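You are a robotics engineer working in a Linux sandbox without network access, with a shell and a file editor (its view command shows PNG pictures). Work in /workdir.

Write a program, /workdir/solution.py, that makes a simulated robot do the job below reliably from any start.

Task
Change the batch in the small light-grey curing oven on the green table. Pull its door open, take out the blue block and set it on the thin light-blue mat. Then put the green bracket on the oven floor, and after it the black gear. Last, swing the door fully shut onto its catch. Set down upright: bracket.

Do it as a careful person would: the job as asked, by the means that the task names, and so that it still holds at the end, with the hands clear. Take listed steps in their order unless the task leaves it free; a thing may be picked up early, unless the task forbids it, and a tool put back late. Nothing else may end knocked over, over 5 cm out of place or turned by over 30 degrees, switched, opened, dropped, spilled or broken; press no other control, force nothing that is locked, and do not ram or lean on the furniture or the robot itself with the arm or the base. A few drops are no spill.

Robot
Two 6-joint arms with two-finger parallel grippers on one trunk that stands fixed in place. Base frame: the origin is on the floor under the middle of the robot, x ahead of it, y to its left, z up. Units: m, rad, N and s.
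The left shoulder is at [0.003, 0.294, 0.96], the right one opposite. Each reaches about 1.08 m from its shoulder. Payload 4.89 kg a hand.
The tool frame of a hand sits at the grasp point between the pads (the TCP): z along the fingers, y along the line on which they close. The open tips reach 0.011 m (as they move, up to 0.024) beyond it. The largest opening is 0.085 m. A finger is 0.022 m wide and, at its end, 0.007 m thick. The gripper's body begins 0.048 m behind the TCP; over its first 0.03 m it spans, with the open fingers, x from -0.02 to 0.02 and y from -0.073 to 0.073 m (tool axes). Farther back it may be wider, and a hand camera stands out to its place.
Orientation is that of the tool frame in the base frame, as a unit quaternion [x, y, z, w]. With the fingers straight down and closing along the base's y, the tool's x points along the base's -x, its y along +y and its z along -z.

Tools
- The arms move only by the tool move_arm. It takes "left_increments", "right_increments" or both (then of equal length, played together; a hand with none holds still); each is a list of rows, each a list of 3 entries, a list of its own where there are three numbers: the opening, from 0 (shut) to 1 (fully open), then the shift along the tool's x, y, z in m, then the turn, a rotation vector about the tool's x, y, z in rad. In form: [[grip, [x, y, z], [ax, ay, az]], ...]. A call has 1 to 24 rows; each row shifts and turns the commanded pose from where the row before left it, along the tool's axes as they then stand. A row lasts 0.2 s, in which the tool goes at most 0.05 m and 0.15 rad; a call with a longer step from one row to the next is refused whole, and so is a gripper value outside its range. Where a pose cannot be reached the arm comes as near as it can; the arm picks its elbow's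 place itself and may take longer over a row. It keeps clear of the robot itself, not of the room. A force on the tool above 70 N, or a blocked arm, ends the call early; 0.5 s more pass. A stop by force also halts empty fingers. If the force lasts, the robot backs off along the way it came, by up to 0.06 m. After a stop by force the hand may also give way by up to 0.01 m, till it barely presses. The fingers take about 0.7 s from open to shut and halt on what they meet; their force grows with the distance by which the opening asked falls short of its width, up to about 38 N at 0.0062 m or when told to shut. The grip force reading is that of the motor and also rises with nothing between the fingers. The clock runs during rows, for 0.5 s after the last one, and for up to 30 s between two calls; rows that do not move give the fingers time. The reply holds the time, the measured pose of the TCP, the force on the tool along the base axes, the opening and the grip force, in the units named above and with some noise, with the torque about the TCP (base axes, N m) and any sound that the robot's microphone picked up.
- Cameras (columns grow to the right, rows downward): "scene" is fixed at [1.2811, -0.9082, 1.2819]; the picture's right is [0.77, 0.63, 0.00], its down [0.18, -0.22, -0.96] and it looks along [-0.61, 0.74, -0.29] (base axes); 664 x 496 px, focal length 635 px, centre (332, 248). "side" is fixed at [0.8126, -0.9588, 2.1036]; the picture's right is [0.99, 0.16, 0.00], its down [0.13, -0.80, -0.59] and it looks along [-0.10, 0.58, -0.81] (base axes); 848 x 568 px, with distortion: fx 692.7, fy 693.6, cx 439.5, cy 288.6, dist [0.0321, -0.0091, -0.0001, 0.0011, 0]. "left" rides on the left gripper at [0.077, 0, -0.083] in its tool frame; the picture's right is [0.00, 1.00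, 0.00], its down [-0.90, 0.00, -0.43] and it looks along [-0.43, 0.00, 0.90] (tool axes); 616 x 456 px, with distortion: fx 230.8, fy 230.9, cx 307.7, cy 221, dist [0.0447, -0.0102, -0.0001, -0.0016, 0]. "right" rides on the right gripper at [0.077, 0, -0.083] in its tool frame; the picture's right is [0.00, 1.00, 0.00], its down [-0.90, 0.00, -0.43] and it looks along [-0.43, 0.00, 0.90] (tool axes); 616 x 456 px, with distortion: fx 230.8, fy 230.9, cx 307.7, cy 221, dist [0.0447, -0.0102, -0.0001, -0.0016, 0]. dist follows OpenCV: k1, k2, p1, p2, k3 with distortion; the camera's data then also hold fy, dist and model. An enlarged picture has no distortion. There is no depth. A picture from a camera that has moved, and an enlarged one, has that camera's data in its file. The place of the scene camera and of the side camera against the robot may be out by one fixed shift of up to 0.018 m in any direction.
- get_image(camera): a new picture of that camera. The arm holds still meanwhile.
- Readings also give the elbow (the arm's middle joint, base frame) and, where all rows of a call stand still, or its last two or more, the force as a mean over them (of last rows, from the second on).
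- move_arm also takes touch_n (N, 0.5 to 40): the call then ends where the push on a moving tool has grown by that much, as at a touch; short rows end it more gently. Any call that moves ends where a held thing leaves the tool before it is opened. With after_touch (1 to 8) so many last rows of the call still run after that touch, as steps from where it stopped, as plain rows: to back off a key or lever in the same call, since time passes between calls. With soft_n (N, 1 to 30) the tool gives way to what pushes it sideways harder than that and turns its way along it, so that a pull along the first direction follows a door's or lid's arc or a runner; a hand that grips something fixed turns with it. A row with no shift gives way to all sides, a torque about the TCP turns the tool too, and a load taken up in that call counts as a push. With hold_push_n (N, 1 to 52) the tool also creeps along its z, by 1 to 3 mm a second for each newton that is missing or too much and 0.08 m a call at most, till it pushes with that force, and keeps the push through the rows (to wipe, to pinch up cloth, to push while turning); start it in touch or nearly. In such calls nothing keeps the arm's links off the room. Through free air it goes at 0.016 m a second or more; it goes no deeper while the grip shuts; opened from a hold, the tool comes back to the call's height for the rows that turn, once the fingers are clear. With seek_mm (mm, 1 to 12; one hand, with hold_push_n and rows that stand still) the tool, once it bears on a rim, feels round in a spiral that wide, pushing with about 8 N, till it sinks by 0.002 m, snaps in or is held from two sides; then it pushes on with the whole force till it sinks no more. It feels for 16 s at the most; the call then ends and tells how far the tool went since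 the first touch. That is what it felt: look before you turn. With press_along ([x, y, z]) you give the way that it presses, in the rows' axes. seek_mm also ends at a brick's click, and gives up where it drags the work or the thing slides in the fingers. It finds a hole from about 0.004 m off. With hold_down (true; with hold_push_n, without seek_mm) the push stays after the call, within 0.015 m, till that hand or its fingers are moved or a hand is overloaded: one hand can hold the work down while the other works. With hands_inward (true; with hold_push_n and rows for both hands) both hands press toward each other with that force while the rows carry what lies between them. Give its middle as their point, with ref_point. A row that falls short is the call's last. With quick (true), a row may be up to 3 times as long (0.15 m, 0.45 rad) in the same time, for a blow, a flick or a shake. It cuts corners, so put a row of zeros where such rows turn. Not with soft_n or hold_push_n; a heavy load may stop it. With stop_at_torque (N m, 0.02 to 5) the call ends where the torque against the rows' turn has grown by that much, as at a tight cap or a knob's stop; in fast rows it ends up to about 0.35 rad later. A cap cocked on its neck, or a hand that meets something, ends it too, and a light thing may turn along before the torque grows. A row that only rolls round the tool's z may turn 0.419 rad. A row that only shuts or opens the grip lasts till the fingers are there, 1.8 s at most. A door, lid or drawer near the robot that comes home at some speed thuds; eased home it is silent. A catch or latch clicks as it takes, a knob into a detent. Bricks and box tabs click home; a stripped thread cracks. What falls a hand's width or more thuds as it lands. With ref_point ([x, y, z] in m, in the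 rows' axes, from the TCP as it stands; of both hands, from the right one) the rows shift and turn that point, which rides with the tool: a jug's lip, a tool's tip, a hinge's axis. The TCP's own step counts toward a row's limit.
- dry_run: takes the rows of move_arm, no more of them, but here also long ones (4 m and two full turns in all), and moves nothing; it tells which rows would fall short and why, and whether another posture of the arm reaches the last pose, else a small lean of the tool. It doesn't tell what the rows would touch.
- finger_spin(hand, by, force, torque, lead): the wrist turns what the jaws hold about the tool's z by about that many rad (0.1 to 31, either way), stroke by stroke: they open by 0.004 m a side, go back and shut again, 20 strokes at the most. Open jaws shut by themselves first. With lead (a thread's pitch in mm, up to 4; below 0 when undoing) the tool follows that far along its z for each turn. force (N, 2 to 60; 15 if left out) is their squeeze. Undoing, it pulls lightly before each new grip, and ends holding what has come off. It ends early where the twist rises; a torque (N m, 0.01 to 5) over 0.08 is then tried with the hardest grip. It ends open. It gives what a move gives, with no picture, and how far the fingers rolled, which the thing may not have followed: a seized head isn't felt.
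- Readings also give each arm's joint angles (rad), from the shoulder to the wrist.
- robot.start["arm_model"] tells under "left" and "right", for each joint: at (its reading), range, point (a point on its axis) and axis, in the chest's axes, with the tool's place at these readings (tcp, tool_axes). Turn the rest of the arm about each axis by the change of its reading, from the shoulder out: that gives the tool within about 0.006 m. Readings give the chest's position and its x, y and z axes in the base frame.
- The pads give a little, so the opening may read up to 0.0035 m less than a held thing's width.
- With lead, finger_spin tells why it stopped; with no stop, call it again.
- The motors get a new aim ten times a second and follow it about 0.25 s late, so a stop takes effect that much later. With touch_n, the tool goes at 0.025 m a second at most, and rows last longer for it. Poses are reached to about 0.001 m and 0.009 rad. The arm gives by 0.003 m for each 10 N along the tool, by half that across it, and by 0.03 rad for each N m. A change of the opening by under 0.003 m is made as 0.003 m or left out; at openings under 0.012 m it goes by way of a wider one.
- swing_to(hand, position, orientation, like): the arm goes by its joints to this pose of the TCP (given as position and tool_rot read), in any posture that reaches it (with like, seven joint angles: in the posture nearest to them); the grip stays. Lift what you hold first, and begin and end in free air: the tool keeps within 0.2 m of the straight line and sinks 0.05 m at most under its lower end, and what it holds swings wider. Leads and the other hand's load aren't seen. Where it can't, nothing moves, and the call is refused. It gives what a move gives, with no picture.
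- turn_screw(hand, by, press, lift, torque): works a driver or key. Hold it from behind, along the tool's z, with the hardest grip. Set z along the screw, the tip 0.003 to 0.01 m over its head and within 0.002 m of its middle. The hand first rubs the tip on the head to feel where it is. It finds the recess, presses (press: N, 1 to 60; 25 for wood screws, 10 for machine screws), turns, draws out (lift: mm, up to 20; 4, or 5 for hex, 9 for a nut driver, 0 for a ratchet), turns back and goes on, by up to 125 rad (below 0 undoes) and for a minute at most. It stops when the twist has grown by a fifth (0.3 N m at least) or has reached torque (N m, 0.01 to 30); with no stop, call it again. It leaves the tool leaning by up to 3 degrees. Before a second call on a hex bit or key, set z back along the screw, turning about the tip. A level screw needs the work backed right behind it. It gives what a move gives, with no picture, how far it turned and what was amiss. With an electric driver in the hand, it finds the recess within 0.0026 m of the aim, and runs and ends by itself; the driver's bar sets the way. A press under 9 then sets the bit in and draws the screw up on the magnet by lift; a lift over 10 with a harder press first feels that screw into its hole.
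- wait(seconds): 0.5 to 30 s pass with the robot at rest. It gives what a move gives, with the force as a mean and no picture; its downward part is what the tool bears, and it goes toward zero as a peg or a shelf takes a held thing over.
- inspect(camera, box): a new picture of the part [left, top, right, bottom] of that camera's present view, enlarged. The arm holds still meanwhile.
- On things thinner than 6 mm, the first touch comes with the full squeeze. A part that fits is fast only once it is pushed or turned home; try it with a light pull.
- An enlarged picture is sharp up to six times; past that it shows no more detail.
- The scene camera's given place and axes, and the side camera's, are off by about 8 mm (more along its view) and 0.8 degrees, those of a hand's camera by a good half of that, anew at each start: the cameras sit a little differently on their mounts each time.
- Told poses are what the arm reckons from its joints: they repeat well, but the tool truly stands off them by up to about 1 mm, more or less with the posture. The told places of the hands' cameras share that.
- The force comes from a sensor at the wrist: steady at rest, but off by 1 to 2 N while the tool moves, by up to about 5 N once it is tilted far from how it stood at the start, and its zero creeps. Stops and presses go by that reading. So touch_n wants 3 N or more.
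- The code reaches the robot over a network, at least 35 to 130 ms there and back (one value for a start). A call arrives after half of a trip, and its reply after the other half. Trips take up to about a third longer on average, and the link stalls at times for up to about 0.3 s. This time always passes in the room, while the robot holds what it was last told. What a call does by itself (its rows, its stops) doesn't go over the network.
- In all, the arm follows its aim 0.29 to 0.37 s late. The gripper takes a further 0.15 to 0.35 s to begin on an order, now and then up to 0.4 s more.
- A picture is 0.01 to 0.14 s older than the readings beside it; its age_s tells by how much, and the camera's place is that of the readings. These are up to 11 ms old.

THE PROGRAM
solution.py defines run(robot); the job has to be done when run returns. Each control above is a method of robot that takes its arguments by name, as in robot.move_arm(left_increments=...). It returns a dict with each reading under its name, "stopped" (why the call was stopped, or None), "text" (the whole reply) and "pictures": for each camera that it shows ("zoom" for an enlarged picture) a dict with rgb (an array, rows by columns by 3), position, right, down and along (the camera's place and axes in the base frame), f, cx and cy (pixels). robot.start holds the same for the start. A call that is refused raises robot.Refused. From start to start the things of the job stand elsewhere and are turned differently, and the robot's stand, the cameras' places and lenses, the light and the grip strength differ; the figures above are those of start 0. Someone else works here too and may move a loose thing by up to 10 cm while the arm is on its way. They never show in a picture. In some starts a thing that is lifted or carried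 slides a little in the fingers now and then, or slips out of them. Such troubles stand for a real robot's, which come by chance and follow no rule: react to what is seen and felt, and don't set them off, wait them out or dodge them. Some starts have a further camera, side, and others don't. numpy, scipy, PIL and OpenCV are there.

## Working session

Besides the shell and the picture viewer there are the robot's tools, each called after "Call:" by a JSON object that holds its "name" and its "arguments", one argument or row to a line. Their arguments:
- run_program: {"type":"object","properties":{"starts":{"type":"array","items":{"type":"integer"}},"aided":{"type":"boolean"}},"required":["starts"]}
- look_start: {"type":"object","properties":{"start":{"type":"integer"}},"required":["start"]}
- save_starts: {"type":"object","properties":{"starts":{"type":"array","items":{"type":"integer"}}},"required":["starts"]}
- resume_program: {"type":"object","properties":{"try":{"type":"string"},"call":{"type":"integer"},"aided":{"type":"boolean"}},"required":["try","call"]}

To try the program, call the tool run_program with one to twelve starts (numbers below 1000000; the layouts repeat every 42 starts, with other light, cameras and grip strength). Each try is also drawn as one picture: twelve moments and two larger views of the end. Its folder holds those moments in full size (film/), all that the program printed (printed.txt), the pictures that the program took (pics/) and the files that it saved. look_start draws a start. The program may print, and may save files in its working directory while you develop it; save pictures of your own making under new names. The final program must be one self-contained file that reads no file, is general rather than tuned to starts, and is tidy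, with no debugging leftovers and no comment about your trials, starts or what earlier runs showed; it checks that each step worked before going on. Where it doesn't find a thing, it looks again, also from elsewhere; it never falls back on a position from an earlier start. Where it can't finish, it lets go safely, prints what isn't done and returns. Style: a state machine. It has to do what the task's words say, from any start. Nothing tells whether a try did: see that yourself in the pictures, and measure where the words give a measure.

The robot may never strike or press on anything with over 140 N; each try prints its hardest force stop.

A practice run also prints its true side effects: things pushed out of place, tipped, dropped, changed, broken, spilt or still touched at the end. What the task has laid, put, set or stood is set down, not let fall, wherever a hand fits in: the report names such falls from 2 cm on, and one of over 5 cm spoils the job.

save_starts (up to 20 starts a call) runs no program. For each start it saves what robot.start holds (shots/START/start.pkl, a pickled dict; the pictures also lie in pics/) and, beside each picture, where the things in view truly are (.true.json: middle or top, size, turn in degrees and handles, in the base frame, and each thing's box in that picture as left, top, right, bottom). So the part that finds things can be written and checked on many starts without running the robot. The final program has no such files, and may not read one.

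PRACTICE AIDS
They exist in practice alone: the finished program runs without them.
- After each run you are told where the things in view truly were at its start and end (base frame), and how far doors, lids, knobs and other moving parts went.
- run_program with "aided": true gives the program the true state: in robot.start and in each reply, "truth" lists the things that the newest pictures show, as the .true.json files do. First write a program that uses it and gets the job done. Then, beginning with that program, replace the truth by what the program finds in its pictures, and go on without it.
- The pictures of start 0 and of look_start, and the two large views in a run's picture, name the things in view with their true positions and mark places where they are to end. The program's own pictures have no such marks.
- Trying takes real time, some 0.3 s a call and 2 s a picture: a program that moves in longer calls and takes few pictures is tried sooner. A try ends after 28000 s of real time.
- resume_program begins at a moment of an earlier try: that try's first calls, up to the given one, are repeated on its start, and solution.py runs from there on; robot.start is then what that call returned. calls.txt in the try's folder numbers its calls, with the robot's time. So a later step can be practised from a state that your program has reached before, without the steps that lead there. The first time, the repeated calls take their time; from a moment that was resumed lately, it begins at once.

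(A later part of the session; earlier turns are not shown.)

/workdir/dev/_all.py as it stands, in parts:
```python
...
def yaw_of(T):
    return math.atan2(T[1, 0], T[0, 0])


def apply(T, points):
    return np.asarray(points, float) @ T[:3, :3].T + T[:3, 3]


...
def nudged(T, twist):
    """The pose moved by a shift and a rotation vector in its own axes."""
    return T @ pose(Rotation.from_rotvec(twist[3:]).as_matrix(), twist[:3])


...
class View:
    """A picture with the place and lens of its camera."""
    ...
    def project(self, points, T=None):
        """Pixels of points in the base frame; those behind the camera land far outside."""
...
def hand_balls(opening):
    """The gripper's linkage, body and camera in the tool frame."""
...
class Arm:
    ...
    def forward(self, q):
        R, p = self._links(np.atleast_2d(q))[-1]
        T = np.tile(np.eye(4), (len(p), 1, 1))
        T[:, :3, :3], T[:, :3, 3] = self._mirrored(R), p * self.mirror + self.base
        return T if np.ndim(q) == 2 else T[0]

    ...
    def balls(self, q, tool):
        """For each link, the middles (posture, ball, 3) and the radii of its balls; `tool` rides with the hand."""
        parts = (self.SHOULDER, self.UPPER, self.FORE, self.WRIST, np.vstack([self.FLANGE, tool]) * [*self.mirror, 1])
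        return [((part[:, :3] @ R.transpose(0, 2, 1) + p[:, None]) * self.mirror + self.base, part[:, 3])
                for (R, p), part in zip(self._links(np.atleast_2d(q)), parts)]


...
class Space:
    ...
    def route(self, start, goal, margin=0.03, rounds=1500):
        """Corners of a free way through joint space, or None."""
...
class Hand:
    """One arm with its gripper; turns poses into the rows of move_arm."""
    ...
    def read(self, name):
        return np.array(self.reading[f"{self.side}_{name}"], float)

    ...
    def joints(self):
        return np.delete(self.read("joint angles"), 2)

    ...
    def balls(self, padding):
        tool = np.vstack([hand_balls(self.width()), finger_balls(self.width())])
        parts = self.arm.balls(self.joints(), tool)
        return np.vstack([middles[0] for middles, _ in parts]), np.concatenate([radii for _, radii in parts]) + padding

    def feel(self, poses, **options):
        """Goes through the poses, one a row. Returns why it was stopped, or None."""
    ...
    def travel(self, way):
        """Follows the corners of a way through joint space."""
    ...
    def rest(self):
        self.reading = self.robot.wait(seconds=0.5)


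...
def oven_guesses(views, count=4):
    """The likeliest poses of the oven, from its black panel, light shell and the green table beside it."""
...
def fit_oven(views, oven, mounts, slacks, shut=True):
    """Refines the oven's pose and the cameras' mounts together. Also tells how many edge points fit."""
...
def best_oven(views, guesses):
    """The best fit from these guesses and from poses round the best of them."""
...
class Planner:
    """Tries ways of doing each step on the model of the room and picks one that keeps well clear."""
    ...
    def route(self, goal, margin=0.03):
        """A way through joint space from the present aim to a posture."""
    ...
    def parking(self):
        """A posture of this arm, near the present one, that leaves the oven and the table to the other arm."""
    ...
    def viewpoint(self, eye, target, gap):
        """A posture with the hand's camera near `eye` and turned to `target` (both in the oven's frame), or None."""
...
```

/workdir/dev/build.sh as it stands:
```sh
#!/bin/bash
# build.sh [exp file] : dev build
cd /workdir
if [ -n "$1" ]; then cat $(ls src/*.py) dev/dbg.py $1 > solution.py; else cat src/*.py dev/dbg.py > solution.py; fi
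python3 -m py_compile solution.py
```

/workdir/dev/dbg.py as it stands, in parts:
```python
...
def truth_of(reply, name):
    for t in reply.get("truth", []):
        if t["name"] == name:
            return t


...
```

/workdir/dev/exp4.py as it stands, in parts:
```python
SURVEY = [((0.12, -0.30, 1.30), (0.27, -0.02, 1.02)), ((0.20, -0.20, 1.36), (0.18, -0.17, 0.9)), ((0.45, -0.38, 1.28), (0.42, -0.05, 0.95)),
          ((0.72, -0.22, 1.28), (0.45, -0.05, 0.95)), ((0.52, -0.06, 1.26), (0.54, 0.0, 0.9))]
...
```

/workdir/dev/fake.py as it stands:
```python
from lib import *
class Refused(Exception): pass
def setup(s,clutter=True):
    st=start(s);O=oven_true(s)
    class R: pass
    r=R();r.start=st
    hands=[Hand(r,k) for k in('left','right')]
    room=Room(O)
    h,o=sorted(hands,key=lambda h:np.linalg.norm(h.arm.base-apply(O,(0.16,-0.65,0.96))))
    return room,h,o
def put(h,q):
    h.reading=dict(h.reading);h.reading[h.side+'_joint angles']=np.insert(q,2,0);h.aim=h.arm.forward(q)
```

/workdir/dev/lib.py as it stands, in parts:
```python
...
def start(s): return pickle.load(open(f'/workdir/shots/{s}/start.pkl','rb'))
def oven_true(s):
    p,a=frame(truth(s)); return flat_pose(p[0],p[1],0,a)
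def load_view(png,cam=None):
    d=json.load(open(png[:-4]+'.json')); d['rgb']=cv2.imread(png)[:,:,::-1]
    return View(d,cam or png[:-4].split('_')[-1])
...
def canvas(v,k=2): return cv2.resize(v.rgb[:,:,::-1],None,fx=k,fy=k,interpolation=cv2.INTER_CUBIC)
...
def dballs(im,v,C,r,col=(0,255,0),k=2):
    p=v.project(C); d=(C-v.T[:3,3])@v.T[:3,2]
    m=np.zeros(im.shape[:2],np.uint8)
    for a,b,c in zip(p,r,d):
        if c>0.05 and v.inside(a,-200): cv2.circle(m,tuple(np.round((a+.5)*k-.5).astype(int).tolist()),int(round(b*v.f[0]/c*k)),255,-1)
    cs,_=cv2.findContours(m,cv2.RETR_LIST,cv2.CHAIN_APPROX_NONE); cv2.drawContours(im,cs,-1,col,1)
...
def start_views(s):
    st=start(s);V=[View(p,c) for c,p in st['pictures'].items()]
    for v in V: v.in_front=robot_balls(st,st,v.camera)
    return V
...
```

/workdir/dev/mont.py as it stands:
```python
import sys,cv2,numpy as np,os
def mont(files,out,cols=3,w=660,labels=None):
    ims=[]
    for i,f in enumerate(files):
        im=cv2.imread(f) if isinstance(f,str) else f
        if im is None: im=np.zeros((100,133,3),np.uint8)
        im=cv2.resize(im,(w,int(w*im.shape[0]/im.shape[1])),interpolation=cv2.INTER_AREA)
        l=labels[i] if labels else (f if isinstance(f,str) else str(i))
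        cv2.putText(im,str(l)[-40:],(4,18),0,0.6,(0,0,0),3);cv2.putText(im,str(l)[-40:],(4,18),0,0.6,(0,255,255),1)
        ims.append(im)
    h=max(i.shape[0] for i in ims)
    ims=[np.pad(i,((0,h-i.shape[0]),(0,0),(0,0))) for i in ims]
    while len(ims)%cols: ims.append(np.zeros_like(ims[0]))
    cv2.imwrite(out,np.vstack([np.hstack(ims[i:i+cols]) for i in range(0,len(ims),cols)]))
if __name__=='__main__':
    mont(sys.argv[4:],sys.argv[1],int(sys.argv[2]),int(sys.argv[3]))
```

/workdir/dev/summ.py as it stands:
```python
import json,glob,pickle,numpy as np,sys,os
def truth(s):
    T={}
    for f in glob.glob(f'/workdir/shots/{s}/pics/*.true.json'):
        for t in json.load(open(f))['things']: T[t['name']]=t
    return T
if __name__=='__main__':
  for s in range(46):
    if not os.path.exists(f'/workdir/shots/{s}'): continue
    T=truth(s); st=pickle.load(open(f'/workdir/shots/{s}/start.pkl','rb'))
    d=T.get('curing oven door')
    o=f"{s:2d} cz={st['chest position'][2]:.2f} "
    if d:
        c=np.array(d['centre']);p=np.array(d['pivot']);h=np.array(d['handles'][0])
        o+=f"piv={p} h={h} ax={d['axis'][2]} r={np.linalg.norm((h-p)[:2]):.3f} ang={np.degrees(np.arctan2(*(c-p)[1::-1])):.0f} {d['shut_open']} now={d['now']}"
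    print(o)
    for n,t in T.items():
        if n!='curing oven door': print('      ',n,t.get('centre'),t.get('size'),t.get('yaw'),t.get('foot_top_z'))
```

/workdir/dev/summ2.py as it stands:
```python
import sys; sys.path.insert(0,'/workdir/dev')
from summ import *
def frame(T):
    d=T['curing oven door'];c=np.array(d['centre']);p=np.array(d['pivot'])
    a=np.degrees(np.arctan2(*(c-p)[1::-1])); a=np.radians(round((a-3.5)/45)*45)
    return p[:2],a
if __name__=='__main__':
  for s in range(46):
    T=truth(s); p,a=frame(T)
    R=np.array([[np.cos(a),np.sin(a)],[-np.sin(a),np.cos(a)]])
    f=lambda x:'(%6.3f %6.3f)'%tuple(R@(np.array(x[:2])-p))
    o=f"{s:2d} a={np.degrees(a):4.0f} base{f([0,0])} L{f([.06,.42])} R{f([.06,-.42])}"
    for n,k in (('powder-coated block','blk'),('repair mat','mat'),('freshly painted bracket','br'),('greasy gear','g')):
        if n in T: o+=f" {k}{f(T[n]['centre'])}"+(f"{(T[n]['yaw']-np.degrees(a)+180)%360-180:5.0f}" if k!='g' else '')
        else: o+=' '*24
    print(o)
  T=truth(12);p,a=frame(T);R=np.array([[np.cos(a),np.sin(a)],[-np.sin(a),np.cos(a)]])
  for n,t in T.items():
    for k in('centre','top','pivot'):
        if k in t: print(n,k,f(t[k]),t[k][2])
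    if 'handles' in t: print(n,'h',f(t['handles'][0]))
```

Call:
{"name": "run_program", "arguments": {
  "starts": [7,16,19,26],
  "aided": true
}}

```text
start 7: the program crashed; ended at 7 s after 2 calls; force stops 0; side effects: silicone mat is still touched; picture: runs/012_start7/film.png
truly, at the start (base frame, m): curing oven door middle [0.388, -0.856, 1.049], turned to 0.0 degrees (shut 0.0, open 105.0); powder-coated block middle [0.483, -1.01, 0.952], turned -160.0 degrees; repair mat middle [0.296, -0.679, 0.901], turned 45.0 degrees; freshly painted bracket middle [0.035, -0.8, 0.93], turned 110.0 degrees; greasy gear middle [0.208, -0.838, 0.92], turned 111.0 degrees; strap buckle middle [0.259, -0.62, 0.909], turned 53.0 degrees
truly, at the end (base frame, m): curing oven door middle [0.388, -0.856, 1.049], turned to 0.0 degrees (shut 0.0, open 105.0); powder-coated block middle [0.483, -1.01, 0.952], turned -160.0 degrees; repair mat middle [0.296, -0.68, 0.903], turned 45.0 degrees; freshly painted bracket middle [0.035, -0.8, 0.93], turned 110.0 degrees; greasy gear middle [0.208, -0.838, 0.92], turned 111.0 degrees; curing oven dial middle [0.248, -0.997, 1.03], turned to -0.0 degrees (shut 0.0, open 270.0); strap buckle middle [0.259, -0.62, 0.91], turned 53.0 degrees
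truly, parts that move: curing oven door turns from 0 (shut) to 105 (open) degrees: 0 at the start, 0 to 0 on the way, 0 at the end; curing oven dial turns from 0 (shut) to 270 (open) degrees: -0 at the start, -0 to -0 on the way, -0 at the end
first oven error [4. 7.] -0.13
Traceback (most recent call last):
  File "solution.py", line 1124, in run
    S = sum((look(e, t, 0.045, "survey") for e, t in SURVEY), [])
  File "solution.py", line 1124, in <genexpr>
    S = sum((look(e, t, 0.045, "survey") for e, t in SURVEY), [])
             ~~~~^^^^^^^^^^^^^^^^^^^^^^^
  File "solution.py", line 1122, in look
    h.travel(P.route(q, gap)); h.rest()
    ~~~~~~~~^^^^^^^^^^^^^^^^^
  File "solution.py", line 588, in travel
    self.follow(through([self.aim, *self.arm.forward(np.vstack([q[:-1], way[-1:]]))], 0.049, 0.145)[1:])
    ~~~~~~~~~~~^^^^^^^^^^^^^^^^^^^^^^^^^^^^^^^^^^^^^^^^^^^^^^^^^^^^^^^^^^^^^^^^^^^^^^^^^^^^^^^^^^^^^^^^^
  File "solution.py", line 573, in follow
    raise Trouble(why)
<run_path>.Trouble: stopped in row 11 (right hand): the arm was blocked (upper arm on something outside); the commanded pose is now the measured one

start 16: the program ran to its end; ended at 90 s after 53 calls; force stops 0; side effects: none; picture: runs/012_start16/film.png
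truly, at the start (base frame, m): curing oven door middle [0.432, 0.882, 1.049], turned to 0.0 degrees (shut 0.0, open 105.0); repair mat middle [0.281, 0.766, 0.901], turned 135.0 degrees; freshly painted bracket middle [0.349, 0.606, 0.93], turned 37.0 degrees; greasy gear middle [0.548, 0.66, 0.92], turned 162.0 degrees
truly, at the end (base frame, m): curing oven door middle [0.432, 0.882, 1.049], turned to 0.0 degrees (shut 0.0, open 105.0); powder-coated block middle [0.503, 1.051, 0.952], turned 22.0 degrees; repair mat middle [0.281, 0.766, 0.901], turned 135.0 degrees; freshly painted bracket middle [0.349, 0.606, 0.93], turned 37.0 degrees; floor of the curing oven top [0.544, 0.983, 0.94], turned -45.0 degrees; greasy gear middle [0.548, 0.66, 0.92], turned 162.0 degrees; curing oven dial middle [0.573, 0.742, 1.03], turned to -0.0 degrees (shut 0.0, open 270.0); strap buckle middle [0.222, 0.728, 0.909], turned 143.0 degrees; wooden box corner middle [0.645, 0.585, 0.935], turned -45.0 degrees; assembly table left top drawer middle [0.453, 0.693, 0.786], slid to 0.0 (shut 0.0, open 0.383); assembly table left second drawer middle [0.453, 0.693, 0.686], slid to 0.0 (shut 0.0, open 0.383); glue gun trigger middle [0.864, 0.68, 0.995], slid to -0.0 (shut 0.0, open 0.003)
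truly, parts that move: curing oven door turns from 0 (shut) to 105 (open) degrees: 0 at the start, 0 to 99.3 on the way, 0 at the end; curing oven dial turns from 0 (shut) to 270 (open) degrees: -0 at the start, -0 to -0 on the way, -0 at the end; glue gun switch turns from 0 (shut) to 50 (open) degrees: -0 at the start, -0 to -0 on the way, -0 at the end; glue gun trigger slides from 0 (shut) to 3 (open) mm: -0 at the start, -0 to -0 on the way, -0 at the end; heat gun switch turns from 0 (shut) to 50 (open) degrees: -0 at the start, -0 to -0 on the way, -0 at the end; glue stick slides from 0 (shut) to 45 (open) mm: 0 at the start, 0 to 0 on the way, 0 at the end; assembly table left top drawer slides from 0 (shut) to 383 (open) mm: 0 at the start, 0 to 0 on the way, 0 at the end; assembly table left second drawer slides from 0 (shut) to 383 (open) mm: 0 at the start, 0 to 0 on the way, 0 at the end
first oven error [ 6.2 -4.5] -0.02
survey oven error [-1.4 -2.4] 0.06
411 [ 0.0017 -0.0035  0.0125  0.0055  0.0089 -0.0078]
swing 0.03
click True 0.0

start 19: the program ran to its end; ended at 85 s after 52 calls; force stops 0; side effects: none; picture: runs/012_start19/film.png
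truly, at the start (base frame, m): curing oven door middle [0.644, 0.034, 1.049], turned to 0.0 degrees (shut 0.0, open 105.0); repair mat middle [0.502, -0.092, 0.901], turned 33.0 degrees; freshly painted bracket middle [0.766, -0.446, 0.93], turned -167.0 degrees; floor of the curing oven top [0.757, 0.134, 0.94], turned -45.0 degrees; greasy gear middle [0.928, -0.163, 0.92], turned -46.0 degrees; strap buckle middle [0.477, -0.026, 0.909], turned 41.0 degrees; curing oven dial middle [0.785, -0.106, 1.03], turned to -0.0 degrees (shut 0.0, open 270.0)
truly, at the end (base frame, m): curing oven door middle [0.644, 0.034, 1.049], turned to 0.0 degrees (shut 0.0, open 105.0); powder-coated block middle [0.803, 0.253, 0.952], turned 69.0 degrees; repair mat middle [0.502, -0.092, 0.901], turned 33.0 degrees; freshly painted bracket middle [0.766, -0.446, 0.93], turned -167.0 degrees; floor of the curing oven top [0.757, 0.134, 0.94], turned -45.0 degrees; greasy gear middle [0.928, -0.163, 0.92], turned -46.0 degrees; curing oven dial middle [0.785, -0.106, 1.03], turned to -0.0 degrees (shut 0.0, open 270.0); strap buckle middle [0.477, -0.026, 0.909], turned 41.0 degrees; wooden box corner middle [0.85, -0.256, 0.935], turned -45.0 degrees; assembly table left top drawer middle [0.665, -0.155, 0.786], slid to 0.0 (shut 0.0, open 0.383); assembly table left second drawer middle [0.665, -0.155, 0.686], slid to 0.0 (shut 0.0, open 0.383); glue gun trigger middle [1.076, -0.169, 0.995], slid to -0.0 (shut 0.0, open 0.003); glue gun switch middle [1.093, -0.152, 1.063], turned to -0.0 degrees (shut 0.0, open 50.0)
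truly, parts that move: curing oven door turns from 0 (shut) to 105 (open) degrees: 0 at the start, 0 to 99.3 on the way, 0 at the end; curing oven dial turns from 0 (shut) to 270 (open) degrees: -0 at the start, -0 to -0 on the way, -0 at the end; glue gun switch turns from 0 (shut) to 50 (open) degrees: -0 at the start, -0 to -0 on the way, -0 at the end; glue stick slides from 0 (shut) to 45 (open) mm: 0 at the start, 0 to 0 on the way, 0 at the end; assembly table left top drawer slides from 0 (shut) to 383 (open) mm: 0 at the start, 0 to 0 on the way, 0 at the end; assembly table left second drawer slides from 0 (shut) to 383 (open) mm: 0 at the start, 0 to 0 on the way, 0 at the end; glue gun trigger slides from 0 (shut) to 3 (open) mm: -0 at the start, -0 to -0 on the way, -0 at the end
first oven error [-1.7  5.7] 0.29
survey oven error [-2.2 -2.6] 0.39
315 [-0.0044 -0.0058  0.0095  0.0087 -0.0016 -0.0001]
swing 0.03
click True 0.0

start 26: the program ran to its end; ended at 90 s after 53 calls; force stops 0; side effects: none; picture: runs/012_start26/film.png
truly, at the start (base frame, m): curing oven door middle [0.929, 0.218, 1.049], turned to 0.0 degrees (shut 0.0, open 105.0); powder-coated block middle [1.125, 0.175, 0.952], turned -42.0 degrees; repair mat middle [0.738, 0.218, 0.901], turned -4.0 degrees; freshly painted bracket middle [0.625, -0.052, 0.93], turned -83.0 degrees; greasy gear middle [0.643, -0.154, 0.92], turned -15.0 degrees; strap buckle middle [0.758, 0.286, 0.909], turned 4.0 degrees
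truly, at the end (base frame, m): curing oven door middle [0.929, 0.218, 1.049], turned to 0.0 degrees (shut 0.0, open 105.0); powder-coated block middle [1.125, 0.175, 0.952], turned -42.0 degrees; repair mat middle [0.738, 0.218, 0.901], turned -4.0 degrees; freshly painted bracket middle [0.625, -0.052, 0.93], turned -83.0 degrees; floor of the curing oven top [1.08, 0.21, 0.94], turned -90.0 degrees; greasy gear middle [0.643, -0.154, 0.92], turned -15.0 degrees; curing oven dial middle [0.93, 0.02, 1.03], turned to -0.0 degrees (shut 0.0, open 270.0); strap buckle middle [0.758, 0.286, 0.909], turned 4.0 degrees; wooden box corner middle [0.87, -0.126, 0.935], turned -90.0 degrees; assembly table left top drawer middle [0.81, 0.07, 0.786], slid to 0.0 (shut 0.0, open 0.383); assembly table left second drawer middle [0.81, 0.07, 0.686], slid to 0.0 (shut 0.0, open 0.383); glue gun trigger middle [1.092, -0.23, 0.995], slid to -0.0 (shut 0.0, open 0.003); glue gun switch middle [1.116, -0.23, 1.063], turned to -0.0 degrees (shut 0.0, open 50.0)
truly, parts that move: curing oven door turns from 0 (shut) to 105 (open) degrees: 0 at the start, 0 to 98.7 on the way, 0 at the end; curing oven dial turns from 0 (shut) to 270 (open) degrees: -0 at the start, -0 to -0 on the way, -0 at the end; glue gun switch turns from 0 (shut) to 50 (open) degrees: -0 at the start, -0 to -0 on the way, -0 at the end; glue gun trigger slides from 0 (shut) to 3 (open) mm: -0 at the start, -0 to -0 on the way, -0 at the end; assembly table left top drawer slides from 0 (shut) to 383 (open) mm: 0 at the start, 0 to 0 on the way, 0 at the end; glue stick slides from 0 (shut) to 45 (open) mm: 0 at the start, 0 to 0 on the way, 0 at the end; assembly table left second drawer slides from 0 (shut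) to 383 (open) mm: 0 at the start, 0 to 0 on the way, 0 at the end
first oven error [ 7.8 -1.8] -0.06
survey oven error [-0.9 -1.5] 0.48
264 [-0.0018 -0.0006 -0.0028 -0.0011  0.0063 -0.0121]
swing 0.03
click True 0.0
```

```bash
cd /workdir; ls runs/012_start16; tail -32 runs/012_start16/moves.txt | cut -c1-200; cat runs/012_start7/moves.txt | cut -c1-250
```

```text
calls.txt
film
film.png
moves.txt
pics
printed.txt
solution.py
views.pkl
  [12] t=17.4 l n=7  off=0.3mm/0.003 F=[-0.3  0.  -0.3] w=0.0852 gf=0.0  
  [15] t=21.7 l n=7  off=1.0mm/0.004 F=[-0.2  0.1  0.1] w=0.0852 gf=0.1  
survey oven error [-1.4 -2.4] 0.06
411 [ 0.0017 -0.0035  0.0125  0.0055  0.0089 -0.0078]
swing 0.03
  [20] t=28.6 l n=10  off=0.3mm/0.003 F=[0.  0.6 0.5] w=0.0852 gf=0.2  
  [21] t=30.1 l n=1  off=0.4mm/0.003 F=[0.  0.8 0.8] w=0.0504 gf=0.1  
  [22] t=31.7 l n=4  off=0.3mm/0.003 F=[-0.1  0.4  0.6] w=0.0504 gf=0.1  
  [23] t=33.4 l n=1  off=0.5mm/0.006 F=[ 2.  -2.1  0.5] w=0.0112 gf=31.4  
  [24] t=34.7 l n=3  off=4.0mm/0.012 F=[11.7  8.9  0.3] w=0.0112 gf=31.8  
  [25] t=36.1 l n=3  off=1.3mm/0.009 F=[ 2.8  1.2 -0.1] w=0.0112 gf=32.7  
  [26] t=37.6 l n=4  off=0.5mm/0.006 F=[2.2 0.2 0. ] w=0.0112 gf=32.1  
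  [27] t=43.2 l n=24  off=2.1mm/0.010 F=[10.3  5.7  0.1] w=0.0112 gf=31.8  
  [28] t=45.6 l n=1  off=2.0mm/0.009 F=[-0.9 -0.3  0. ] w=0.0501 gf=0.1  
  [29] t=47.0 l n=3  off=1.8mm/0.005 F=[-1.5 -0.3  0.5] w=0.0501 gf=0.2  
  [30] t=48.9 l n=1  off=1.1mm/0.003 F=[-0.6 -0.3  0.6] w=0.0000 gf=19.5  
  [33] t=53.9 l n=18  off=1.3mm/0.002 F=[-0.1  1.   0.7] w=0.0000 gf=18.9  
  [37] t=57.5 l n=3  off=2.3mm/0.004 F=[0.2 0.5 0.8] w=0.0000 gf=19.5  
  [41] t=65.1 l n=24  off=3.2mm/0.003 F=[-0.5  0.4 -0.2] w=0.0000 gf=19.1  
  [42] t=68.2 l n=7  off=2.3mm/0.004 F=[-0.9  0.  -0.2] w=0.0000 gf=19.3  
  [43] t=69.9 l n=1  off=2.2mm/0.004 F=[-1.2 -0.3 -0.1] w=0.0501 gf=0.1  
  [44] t=71.4 l n=4  off=1.8mm/0.005 F=[-1.2 -0.2  1.2] w=0.0501 gf=0.0  
  [45] t=73.0 l n=1  off=2.5mm/0.006 F=[7.6 4.  1. ] w=0.0112 gf=31.3  
  [46] t=78.5 l n=24  off=1.2mm/0.007 F=[ 1.1 -4.5  0.2] w=0.0112 gf=31.7  
  [47] t=80.2 l n=5  off=1.2mm/0.005 F=[ 4.6 -3.8  0.3] w=0.0112 gf=31.3  
  [48] t=81.7 l n=2  off=3.6mm/0.013 F=[10.   4.7 -0.3] w=0.0112 gf=31.6  ['heard: click']
  [49] t=82.8 l n=2  off=1.4mm/0.011 F=[ 1.6 -4.8  0. ] w=0.0112 gf=32.2  
  [50] t=83.7 l n=1  off=2.9mm/0.009 F=[-4.2 -8.9 -0.4] w=0.0112 gf=32.0  
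  [51] t=85.7 l n=6 ['touch_n'] off=7.5mm/0.016 F=[-15.2 -18.1  -0.3] w=0.0112 gf=31.7  
  [52] t=88.1 l n=1  off=7.5mm/0.016 F=[-0.4  0.8 -0.5] w=0.0501 gf=0.1  
  [53] t=89.4 l n=3  off=1.6mm/0.003 F=[-0.3  0.7  0.3] w=0.0501 gf=0.0  
click True 0.0
first oven error [4. 7.] -0.13
  [2] t=4.2 l n=5  off=0.4mm/0.003 F=[-0.2 -0.4  0.8] w=0.0852 gf=0.1  
  [3] t=7.3 r n=11  off=28.8mm/0.129 F=[ 1.5  0.7 -1.2] w=0.0852 gf=0.1 stopped in row 11 (right hand): the arm was blocked (upper arm on something outside); the commanded pose is no ['the right upper arm leant on something, up to 75 N', 'hardest pre
```

View /workdir/runs/012_start7/film.png

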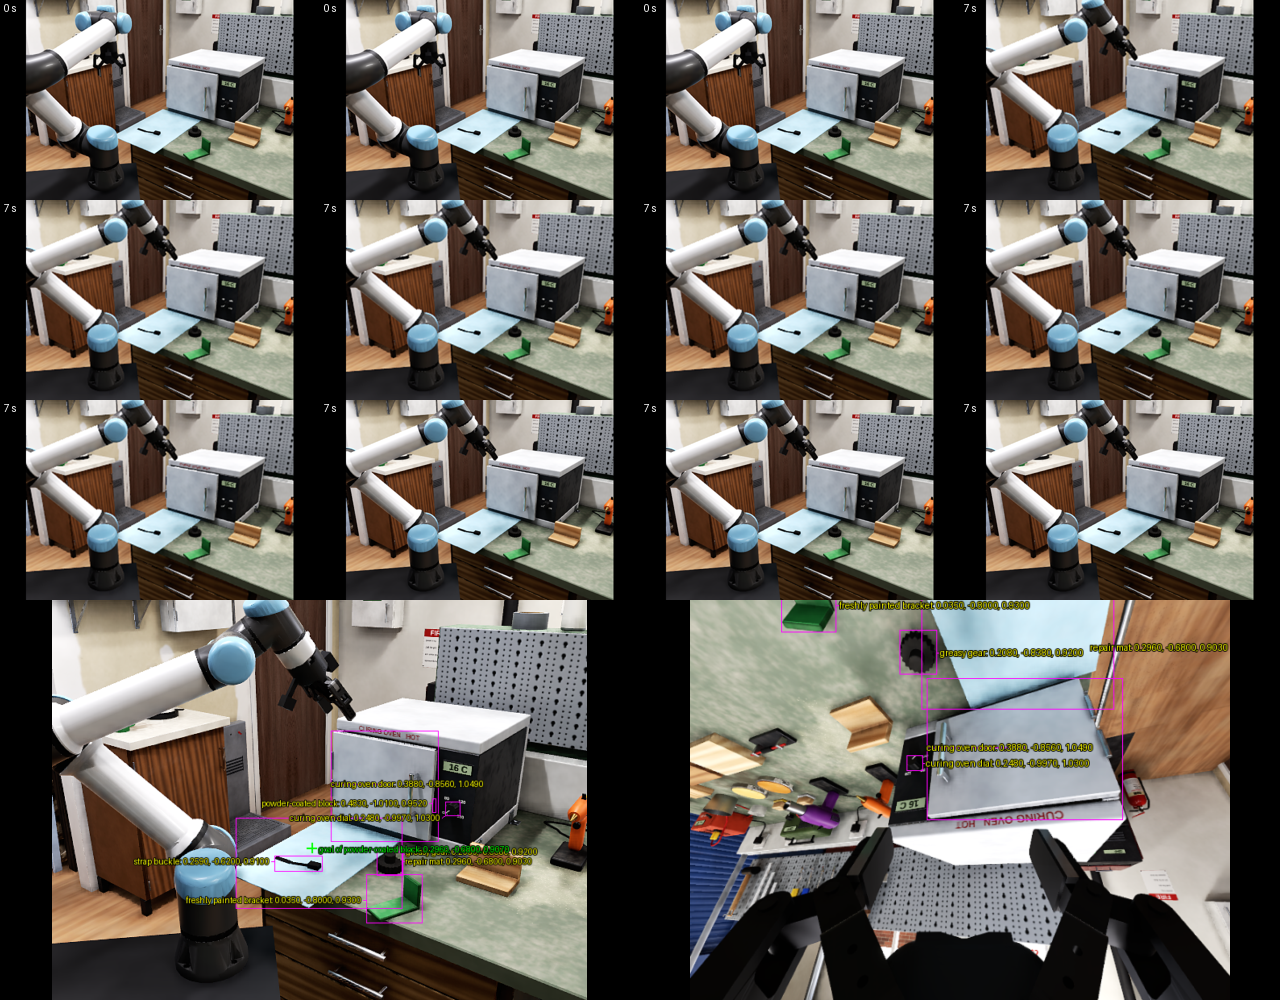

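```bash
cd /workdir/dev && cat > t10.py <<'EOF'
from fake import *
room,h,o=setup(7)
print(open('../runs/012_start7/moves.txt').read().split('\n')[2][200:])
print(open('../runs/012_start7/calls.txt').read())
print(os.listdir('../runs/012_start7/film'),os.listdir('../runs/012_start7/pics'))
exec(open('exp4.py').read().split('def run')[0])
V=start_views(7);room.oven=best_oven(V,oven_guesses(V))[0];O=oven_true(7)
P,Q=Planner(room,h,o),Planner(room,o,h);put(o,Q.parking())
q=P.viewpoint(*map(np.array,SURVEY[0]),.045);w=P.route(q,.045);print(w.round(2))
for q in w:
    print(apply(np.linalg.inv(O),h.arm.balls(q,hand_balls(0))[0][0][0])[:5].round(3).tolist()[-1])
for s in range(42):
    room,h,o=setup(s);b=apply(np.linalg.inv(room.oven),h.arm.base);T=truth(s)
    f=lambda n:apply(np.linalg.inv(room.oven),T[n]['centre'])[:2].round(2)
    if b[1]>-.68: print(s,h.side,b.round(3),'other',apply(np.linalg.inv(room.oven),o.arm.base)[:2].round(2),f('freshly painted bracket'),f('greasy gear'),f('repair mat'),round(T['repair mat']['yaw']-np.degrees(yaw_of(room.oven)))%180)
EOF
python3 t10.py
```

```text
 arm leant on something, up to 75 N', 'hardest press of base, trunk or arm so far: 73 N']
1 4.2 s move_arm
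2 7.3 s move_arm

['01_0s.png', '09_7s.png', '07_7s.png', '08_7s.png', '02_0s.png', '00_0s.png', '04_7s.png', '10_7s.png', '06_7s.png', '03_7s.png', '05_7s.png', '11_7s.png'] ['000_scene.png', '000_left.json', '000_left.png', '000_scene.json', '000_right.png', '000_side.json', '000_right.json', '000_side.png']
[[-0.66 -0.61  1.88  1.27  1.57 -0.66]
 [-0.66 -0.61  1.88  1.27  1.57 -0.66]
 [-0.67 -0.6   1.88  1.3   1.57 -0.66]
 [-0.69 -0.6   1.88  1.32  1.58 -0.67]
 [-0.7  -0.6   1.88  1.33  1.58 -0.67]
 [-0.7  -0.6   1.88  1.33  1.58 -0.67]
 [-0.77 -0.6   1.89  1.4   1.58 -0.67]
 [-0.94 -0.63  1.9   1.5   1.53 -0.6 ]
 [-1.48 -0.73  1.95  1.78  1.38 -0.37]
 [-1.65 -0.76  1.96  1.87  1.33 -0.3 ]
 [-1.66 -0.76  1.97  1.87  1.33 -0.3 ]]
[-0.081, -0.551, 0.96]
[-0.081, -0.551, 0.96]
[-0.081, -0.549, 0.96]
[-0.082, -0.545, 0.96]
[-0.082, -0.545, 0.96]
[-0.082, -0.544, 0.96]
[-0.082, -0.534, 0.96]
[-0.08, -0.507, 0.96]
[-0.046, -0.432, 0.96]
[-0.028, -0.413, 0.96]
[-0.026, -0.412, 0.96]
2 right [ 0.057 -0.674  0.96 ] other [-0.54 -0.08] [ 0.46 -0.2 ] [0.45 0.05] [ 0.11 -0.18] 0
7 right [ 0.073 -0.531  0.96 ] other [-0.52 -1.13] [ 0.36 -0.28] [ 0.26 -0.13] [ 0.09 -0.18] 0
12 right [ 0.073 -0.631  0.96 ] other [-0.52 -1.22] [ 0.34 -0.15] [ 0.58 -0.23] [ 0.09 -0.18] 0
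14 left [ 0.064 -0.631  0.96 ] other [ 0.66 -1.22] [ 0.73 -0.21] [ 0.43 -0.23] [ 0.24 -0.18] 0
16 left [ 0.213 -0.58   0.96 ] other [ 0.81 -1.17] [ 0.29 -0.24] [ 0.39 -0.07] [ 0.12 -0.18] 0
24 right [ 0.007 -0.675  0.96 ] other [-0.59 -0.08] [ 0.54 -0.19] [ 0.39 -0.1 ] [ 0.15 -0.18] 0
34 right [ 0.138 -0.61   0.96 ] other [-0.7  -0.61] [ 0.29 -0.25] [ 0.56 -0.27] [ 0.11 -0.18] 0
39 left [ 0.163 -0.631  0.96 ] other [ 0.76 -1.22] [ 0.57 -0.22] [ 0.48 -0.22] [ 0.16 -0.18] 85
```

```bash
cd /workdir && python3 - <<'EOF'
import pickle,numpy as np
st=pickle.load(open('shots/7/start.pkl','rb'))
m=st['arm_model']['right']
for k in m: print(k,np.round(m[k],3).tolist())
EOF
cat > dev/exp5.py <<'EOF'
def run(robot):
    robot.start["arm_model"] = {"left": {"point": [[0.06, 0.42, 0]]}, "right": {"point": [[0.06, -0.42, 0]]}}
    h = Hand(robot, "right")
    print(h.joints().round(3))
    q = h.joints(); q[0] += 0.1
    h.travel([h.joints(), q])
    for k in range(8):
        q = q.copy(); q[0] -= 0.025
        why = h.feel([h.arm.forward(q)]); h.rest()
        r = robot.get_image(camera="scene")
        print(q[0].round(3), h.joints()[0].round(3), why, truth_of(r, "repair mat")["centre"], [l for l in h.reading["text"].split("\n") if "lean" in l])
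        if why: break
    robot.inspect(camera="scene", box=[100, 240, 340, 420])
    robot.get_image(camera="side")
EOF
dev/build.sh dev/exp5.py
```

```text
at [-0.658, -0.607, 0.0, 1.88, 1.273, 1.571, -0.659]
range [[-2.967, 2.967], [-1.658, 1.955], [0.0, 0.0], [0.035, 2.862], [-1.152, 4.765], [-2.967, 2.967], [-3.054, 3.054]]
point [[0.06, -0.42, 0.0], [0.144, -0.311, 0.0], [0.144, -0.311, 0.0], [-0.128, -0.266, 0.349], [0.169, -0.495, 0.464], [0.247, -0.395, 0.464], [0.326, -0.456, 0.364]]
axis [[0.0, 0.0, 1.0], [0.611, 0.791, 0.0], [0.0, 0.0, 0.0], [0.611, 0.791, 0.0], [-0.611, -0.791, 0.0], [-0.791, 0.611, 0.0], [-0.0, -0.0, -1.0]]Traceback (most recent call last):
  File "<stdin>", line 4, in <module>
    return _wrapfunc(a, 'round', decimals=decimals, out=out)
    return _wrapit(obj, method, *args, **kwds)
    result = getattr(arr, method)(*args, **kwds)
numpy._core._exceptions._UFuncOutputCastingError: Cannot cast ufunc 'multiply' output from dtype('float64') to dtype('bool') with casting rule 'same_kind'
```

Call:
{"name": "resume_program", "arguments": {
  "try": "runs/012_start7",
  "call": 2,
  "aided": true
}}

```text
start 7: the program ran to its end; ended at 17 s after 15 calls; force stops 0; side effects: silicone mat is still touched; picture: runs/013_start7/film.png
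truly, at the start (base frame, m): curing oven door middle [0.388, -0.856, 1.049], turned to 0.0 degrees (shut 0.0, open 105.0); powder-coated block middle [0.483, -1.01, 0.952], turned -160.0 degrees; repair mat middle [0.296, -0.679, 0.901], turned 45.0 degrees; freshly painted bracket middle [0.035, -0.8, 0.93], turned 110.0 degrees; greasy gear middle [0.208, -0.838, 0.92], turned 111.0 degrees; strap buckle middle [0.259, -0.62, 0.909], turned 53.0 degrees
truly, at the end (base frame, m): curing oven door middle [0.388, -0.856, 1.049], turned to 0.0 degrees (shut 0.0, open 105.0); powder-coated block middle [0.483, -1.01, 0.952], turned -160.0 degrees; repair mat middle [0.292, -0.683, 0.902], turned 44.0 degrees; freshly painted bracket middle [0.035, -0.8, 0.93], turned 110.0 degrees; greasy gear middle [0.208, -0.838, 0.92], turned 111.0 degrees; strap buckle middle [0.255, -0.623, 0.91], turned 52.0 degrees; curing oven dial middle [0.248, -0.997, 1.03], turned to -0.0 degrees (shut 0.0, open 270.0)
truly, parts that move: curing oven door turns from 0 (shut) to 105 (open) degrees: 0 at the start, 0 to 0 on the way, 0 at the end; curing oven dial turns from 0 (shut) to 270 (open) degrees: -0 at the start, -0 to -0 on the way, -0 at the end
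[-1.576 -0.747  1.951  1.813  1.342 -0.34 ]
-1.501 -1.499 None [0.293, -0.679, 0.902] ['the right upper arm leant on something, up to 7 N']
-1.526 -1.522 None [0.292, -0.68, 0.902] ['the right upper arm leant on something, up to 14 N']
-1.551 -1.548 None [0.292, -0.682, 0.902] ['the right upper arm leant on something, up to 23 N']
-1.576 -1.566 stopped in row 1 (right hand): the arm was blocked (upper arm on something outside); the commanded pose is now the measured one [0.292, -0.683, 0.902] ['the right upper arm leant on something, up to 25 N']
```

```bash
cd /workdir/dev && ls ../runs/013_start7/pics && cat > t10.py <<'EOF'
from fake import *
room,h,o=setup(7);ims=[]
q=np.array([-1.566,-0.747,1.951,1.813,1.342,-0.34])
V=start_views(7);O,m,_=fit_oven([v for v in V if v.camera in('scene','side')],oven_true(7),{},(.02,.01,.004,.003))
for f in sorted(glob.glob('../runs/013_start7/pics/*.png'))[-2:]:
    v=load_view(f);c='side' if 'side' in f else 'scene';v.T=oven_true(7)@np.linalg.inv(O)@nudged(v.told,m[c]);im=canvas(v)
    C,r=h.arm.balls(q,hand_balls(0))[0];dballs(im,v,C[0],r)
    if c=='side':
        x,y=(v.project(h.arm.base)*2).astype(int);im=im[max(0,y-300):y+300,max(0,x-400):x+400]
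    ims.append(im)
mont(ims,'m1.png',2,900)
EOF
python3 t10.py
```

```text
007_scene.json
007_scene.png
010_scene.json
010_scene.png
013_scene.json
013_scene.png
016_scene.json
016_scene.png
017_zoom.json
017_zoom.png
018_side.json
018_side.png
```

View /workdir/dev/m1.png

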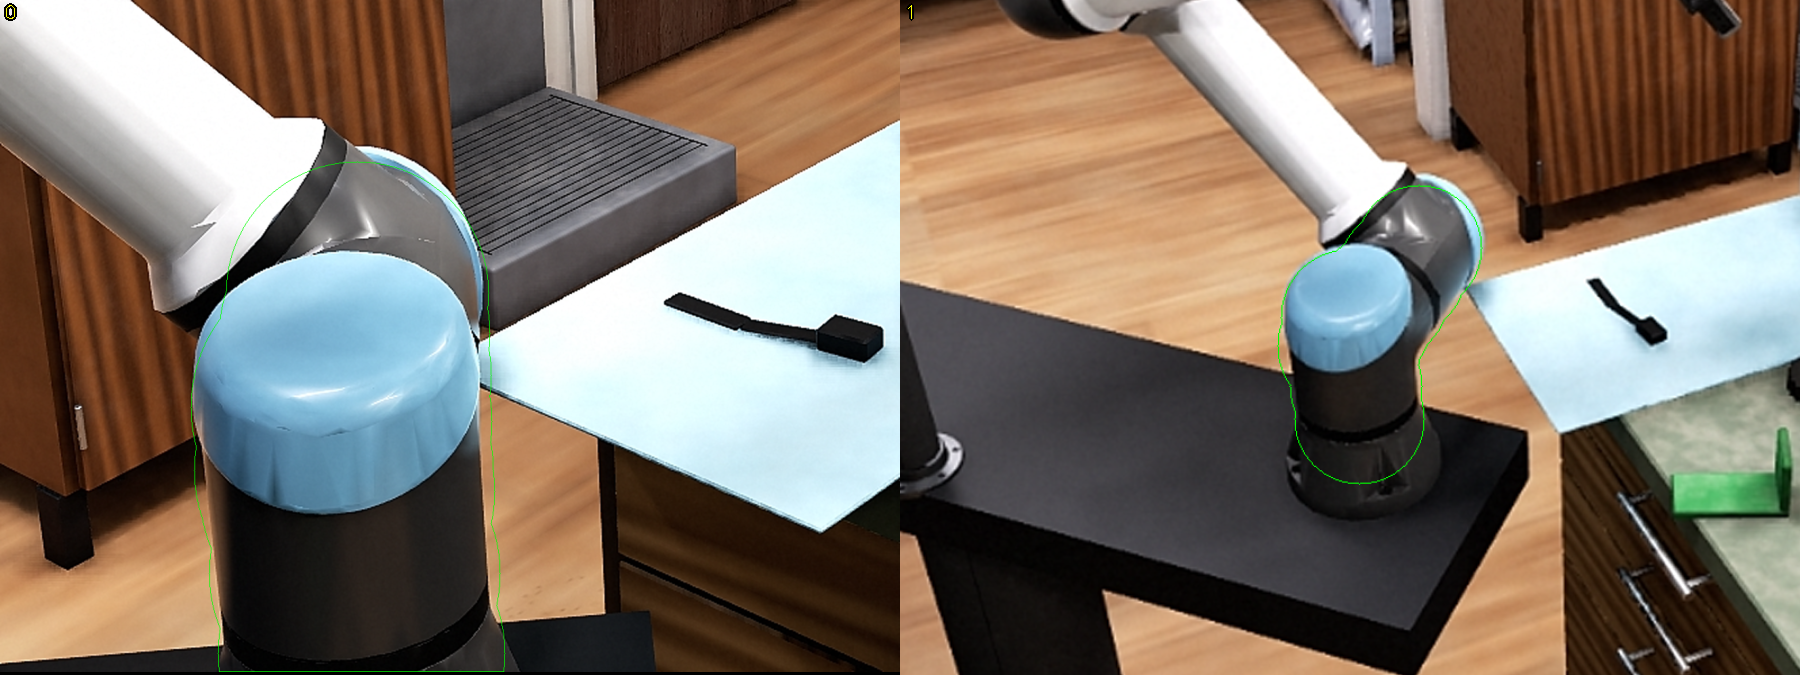

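```bash
cd /workdir/dev && cat >> lib.py <<'EOF'
def run_views(d):
    out=[]
    with open(f'/workdir/runs/{d}/views.pkl','rb') as f:
        while True:
            try: tag,dd,tr=pickle.load(f)
            except EOFError: break
            v=View.__new__(View);v.__dict__.update(dd);v.rgb=cv2.imdecode(np.frombuffer(dd['rgb'],np.uint8),1);v.tag=tag;v.truth={t['name']:t for t in tr};out.append(v)
    return out
def run_start(d): return int(d.split('start')[1])
def run_oven(d): return oven_true(run_start(d)%42)
EOF
cat > t10.py <<'EOF'
from lib import *
ims=[]
for d in ('012_start19','012_start16','012_start26'):
    V=run_views(d)
    ims+=[canvas(v,1) for v in V if v.tag=='survey']
mont(ims,'m1.png',5,400)
ims=[]
for d in ('012_start19','012_start16','012_start26'):
    V=run_views(d);L=[v for v in V if v.tag.startswith(('inside','open'))]
    L=[[v for v in L if v.camera=='scene'][0]]+L[-4:]
    ims+=[cv2.resize((255*(canvas(v,1)/255.)**.6).astype(np.uint8),(400,300),interpolation=cv2.INTER_AREA) for v in L];print([v.size for v in L])
mont(ims,'m2.png',5,400)
EOF
python3 t10.py
```

```text
[array([664, 496]), array([616, 456]), array([616, 456]), array([616, 456]), array([616, 456])]
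[array([664, 496]), array([616, 456]), array([616, 456]), array([616, 456]), array([616, 456])]
[array([664, 496]), array([616, 456]), array([616, 456]), array([616, 456]), array([616, 456])]
```

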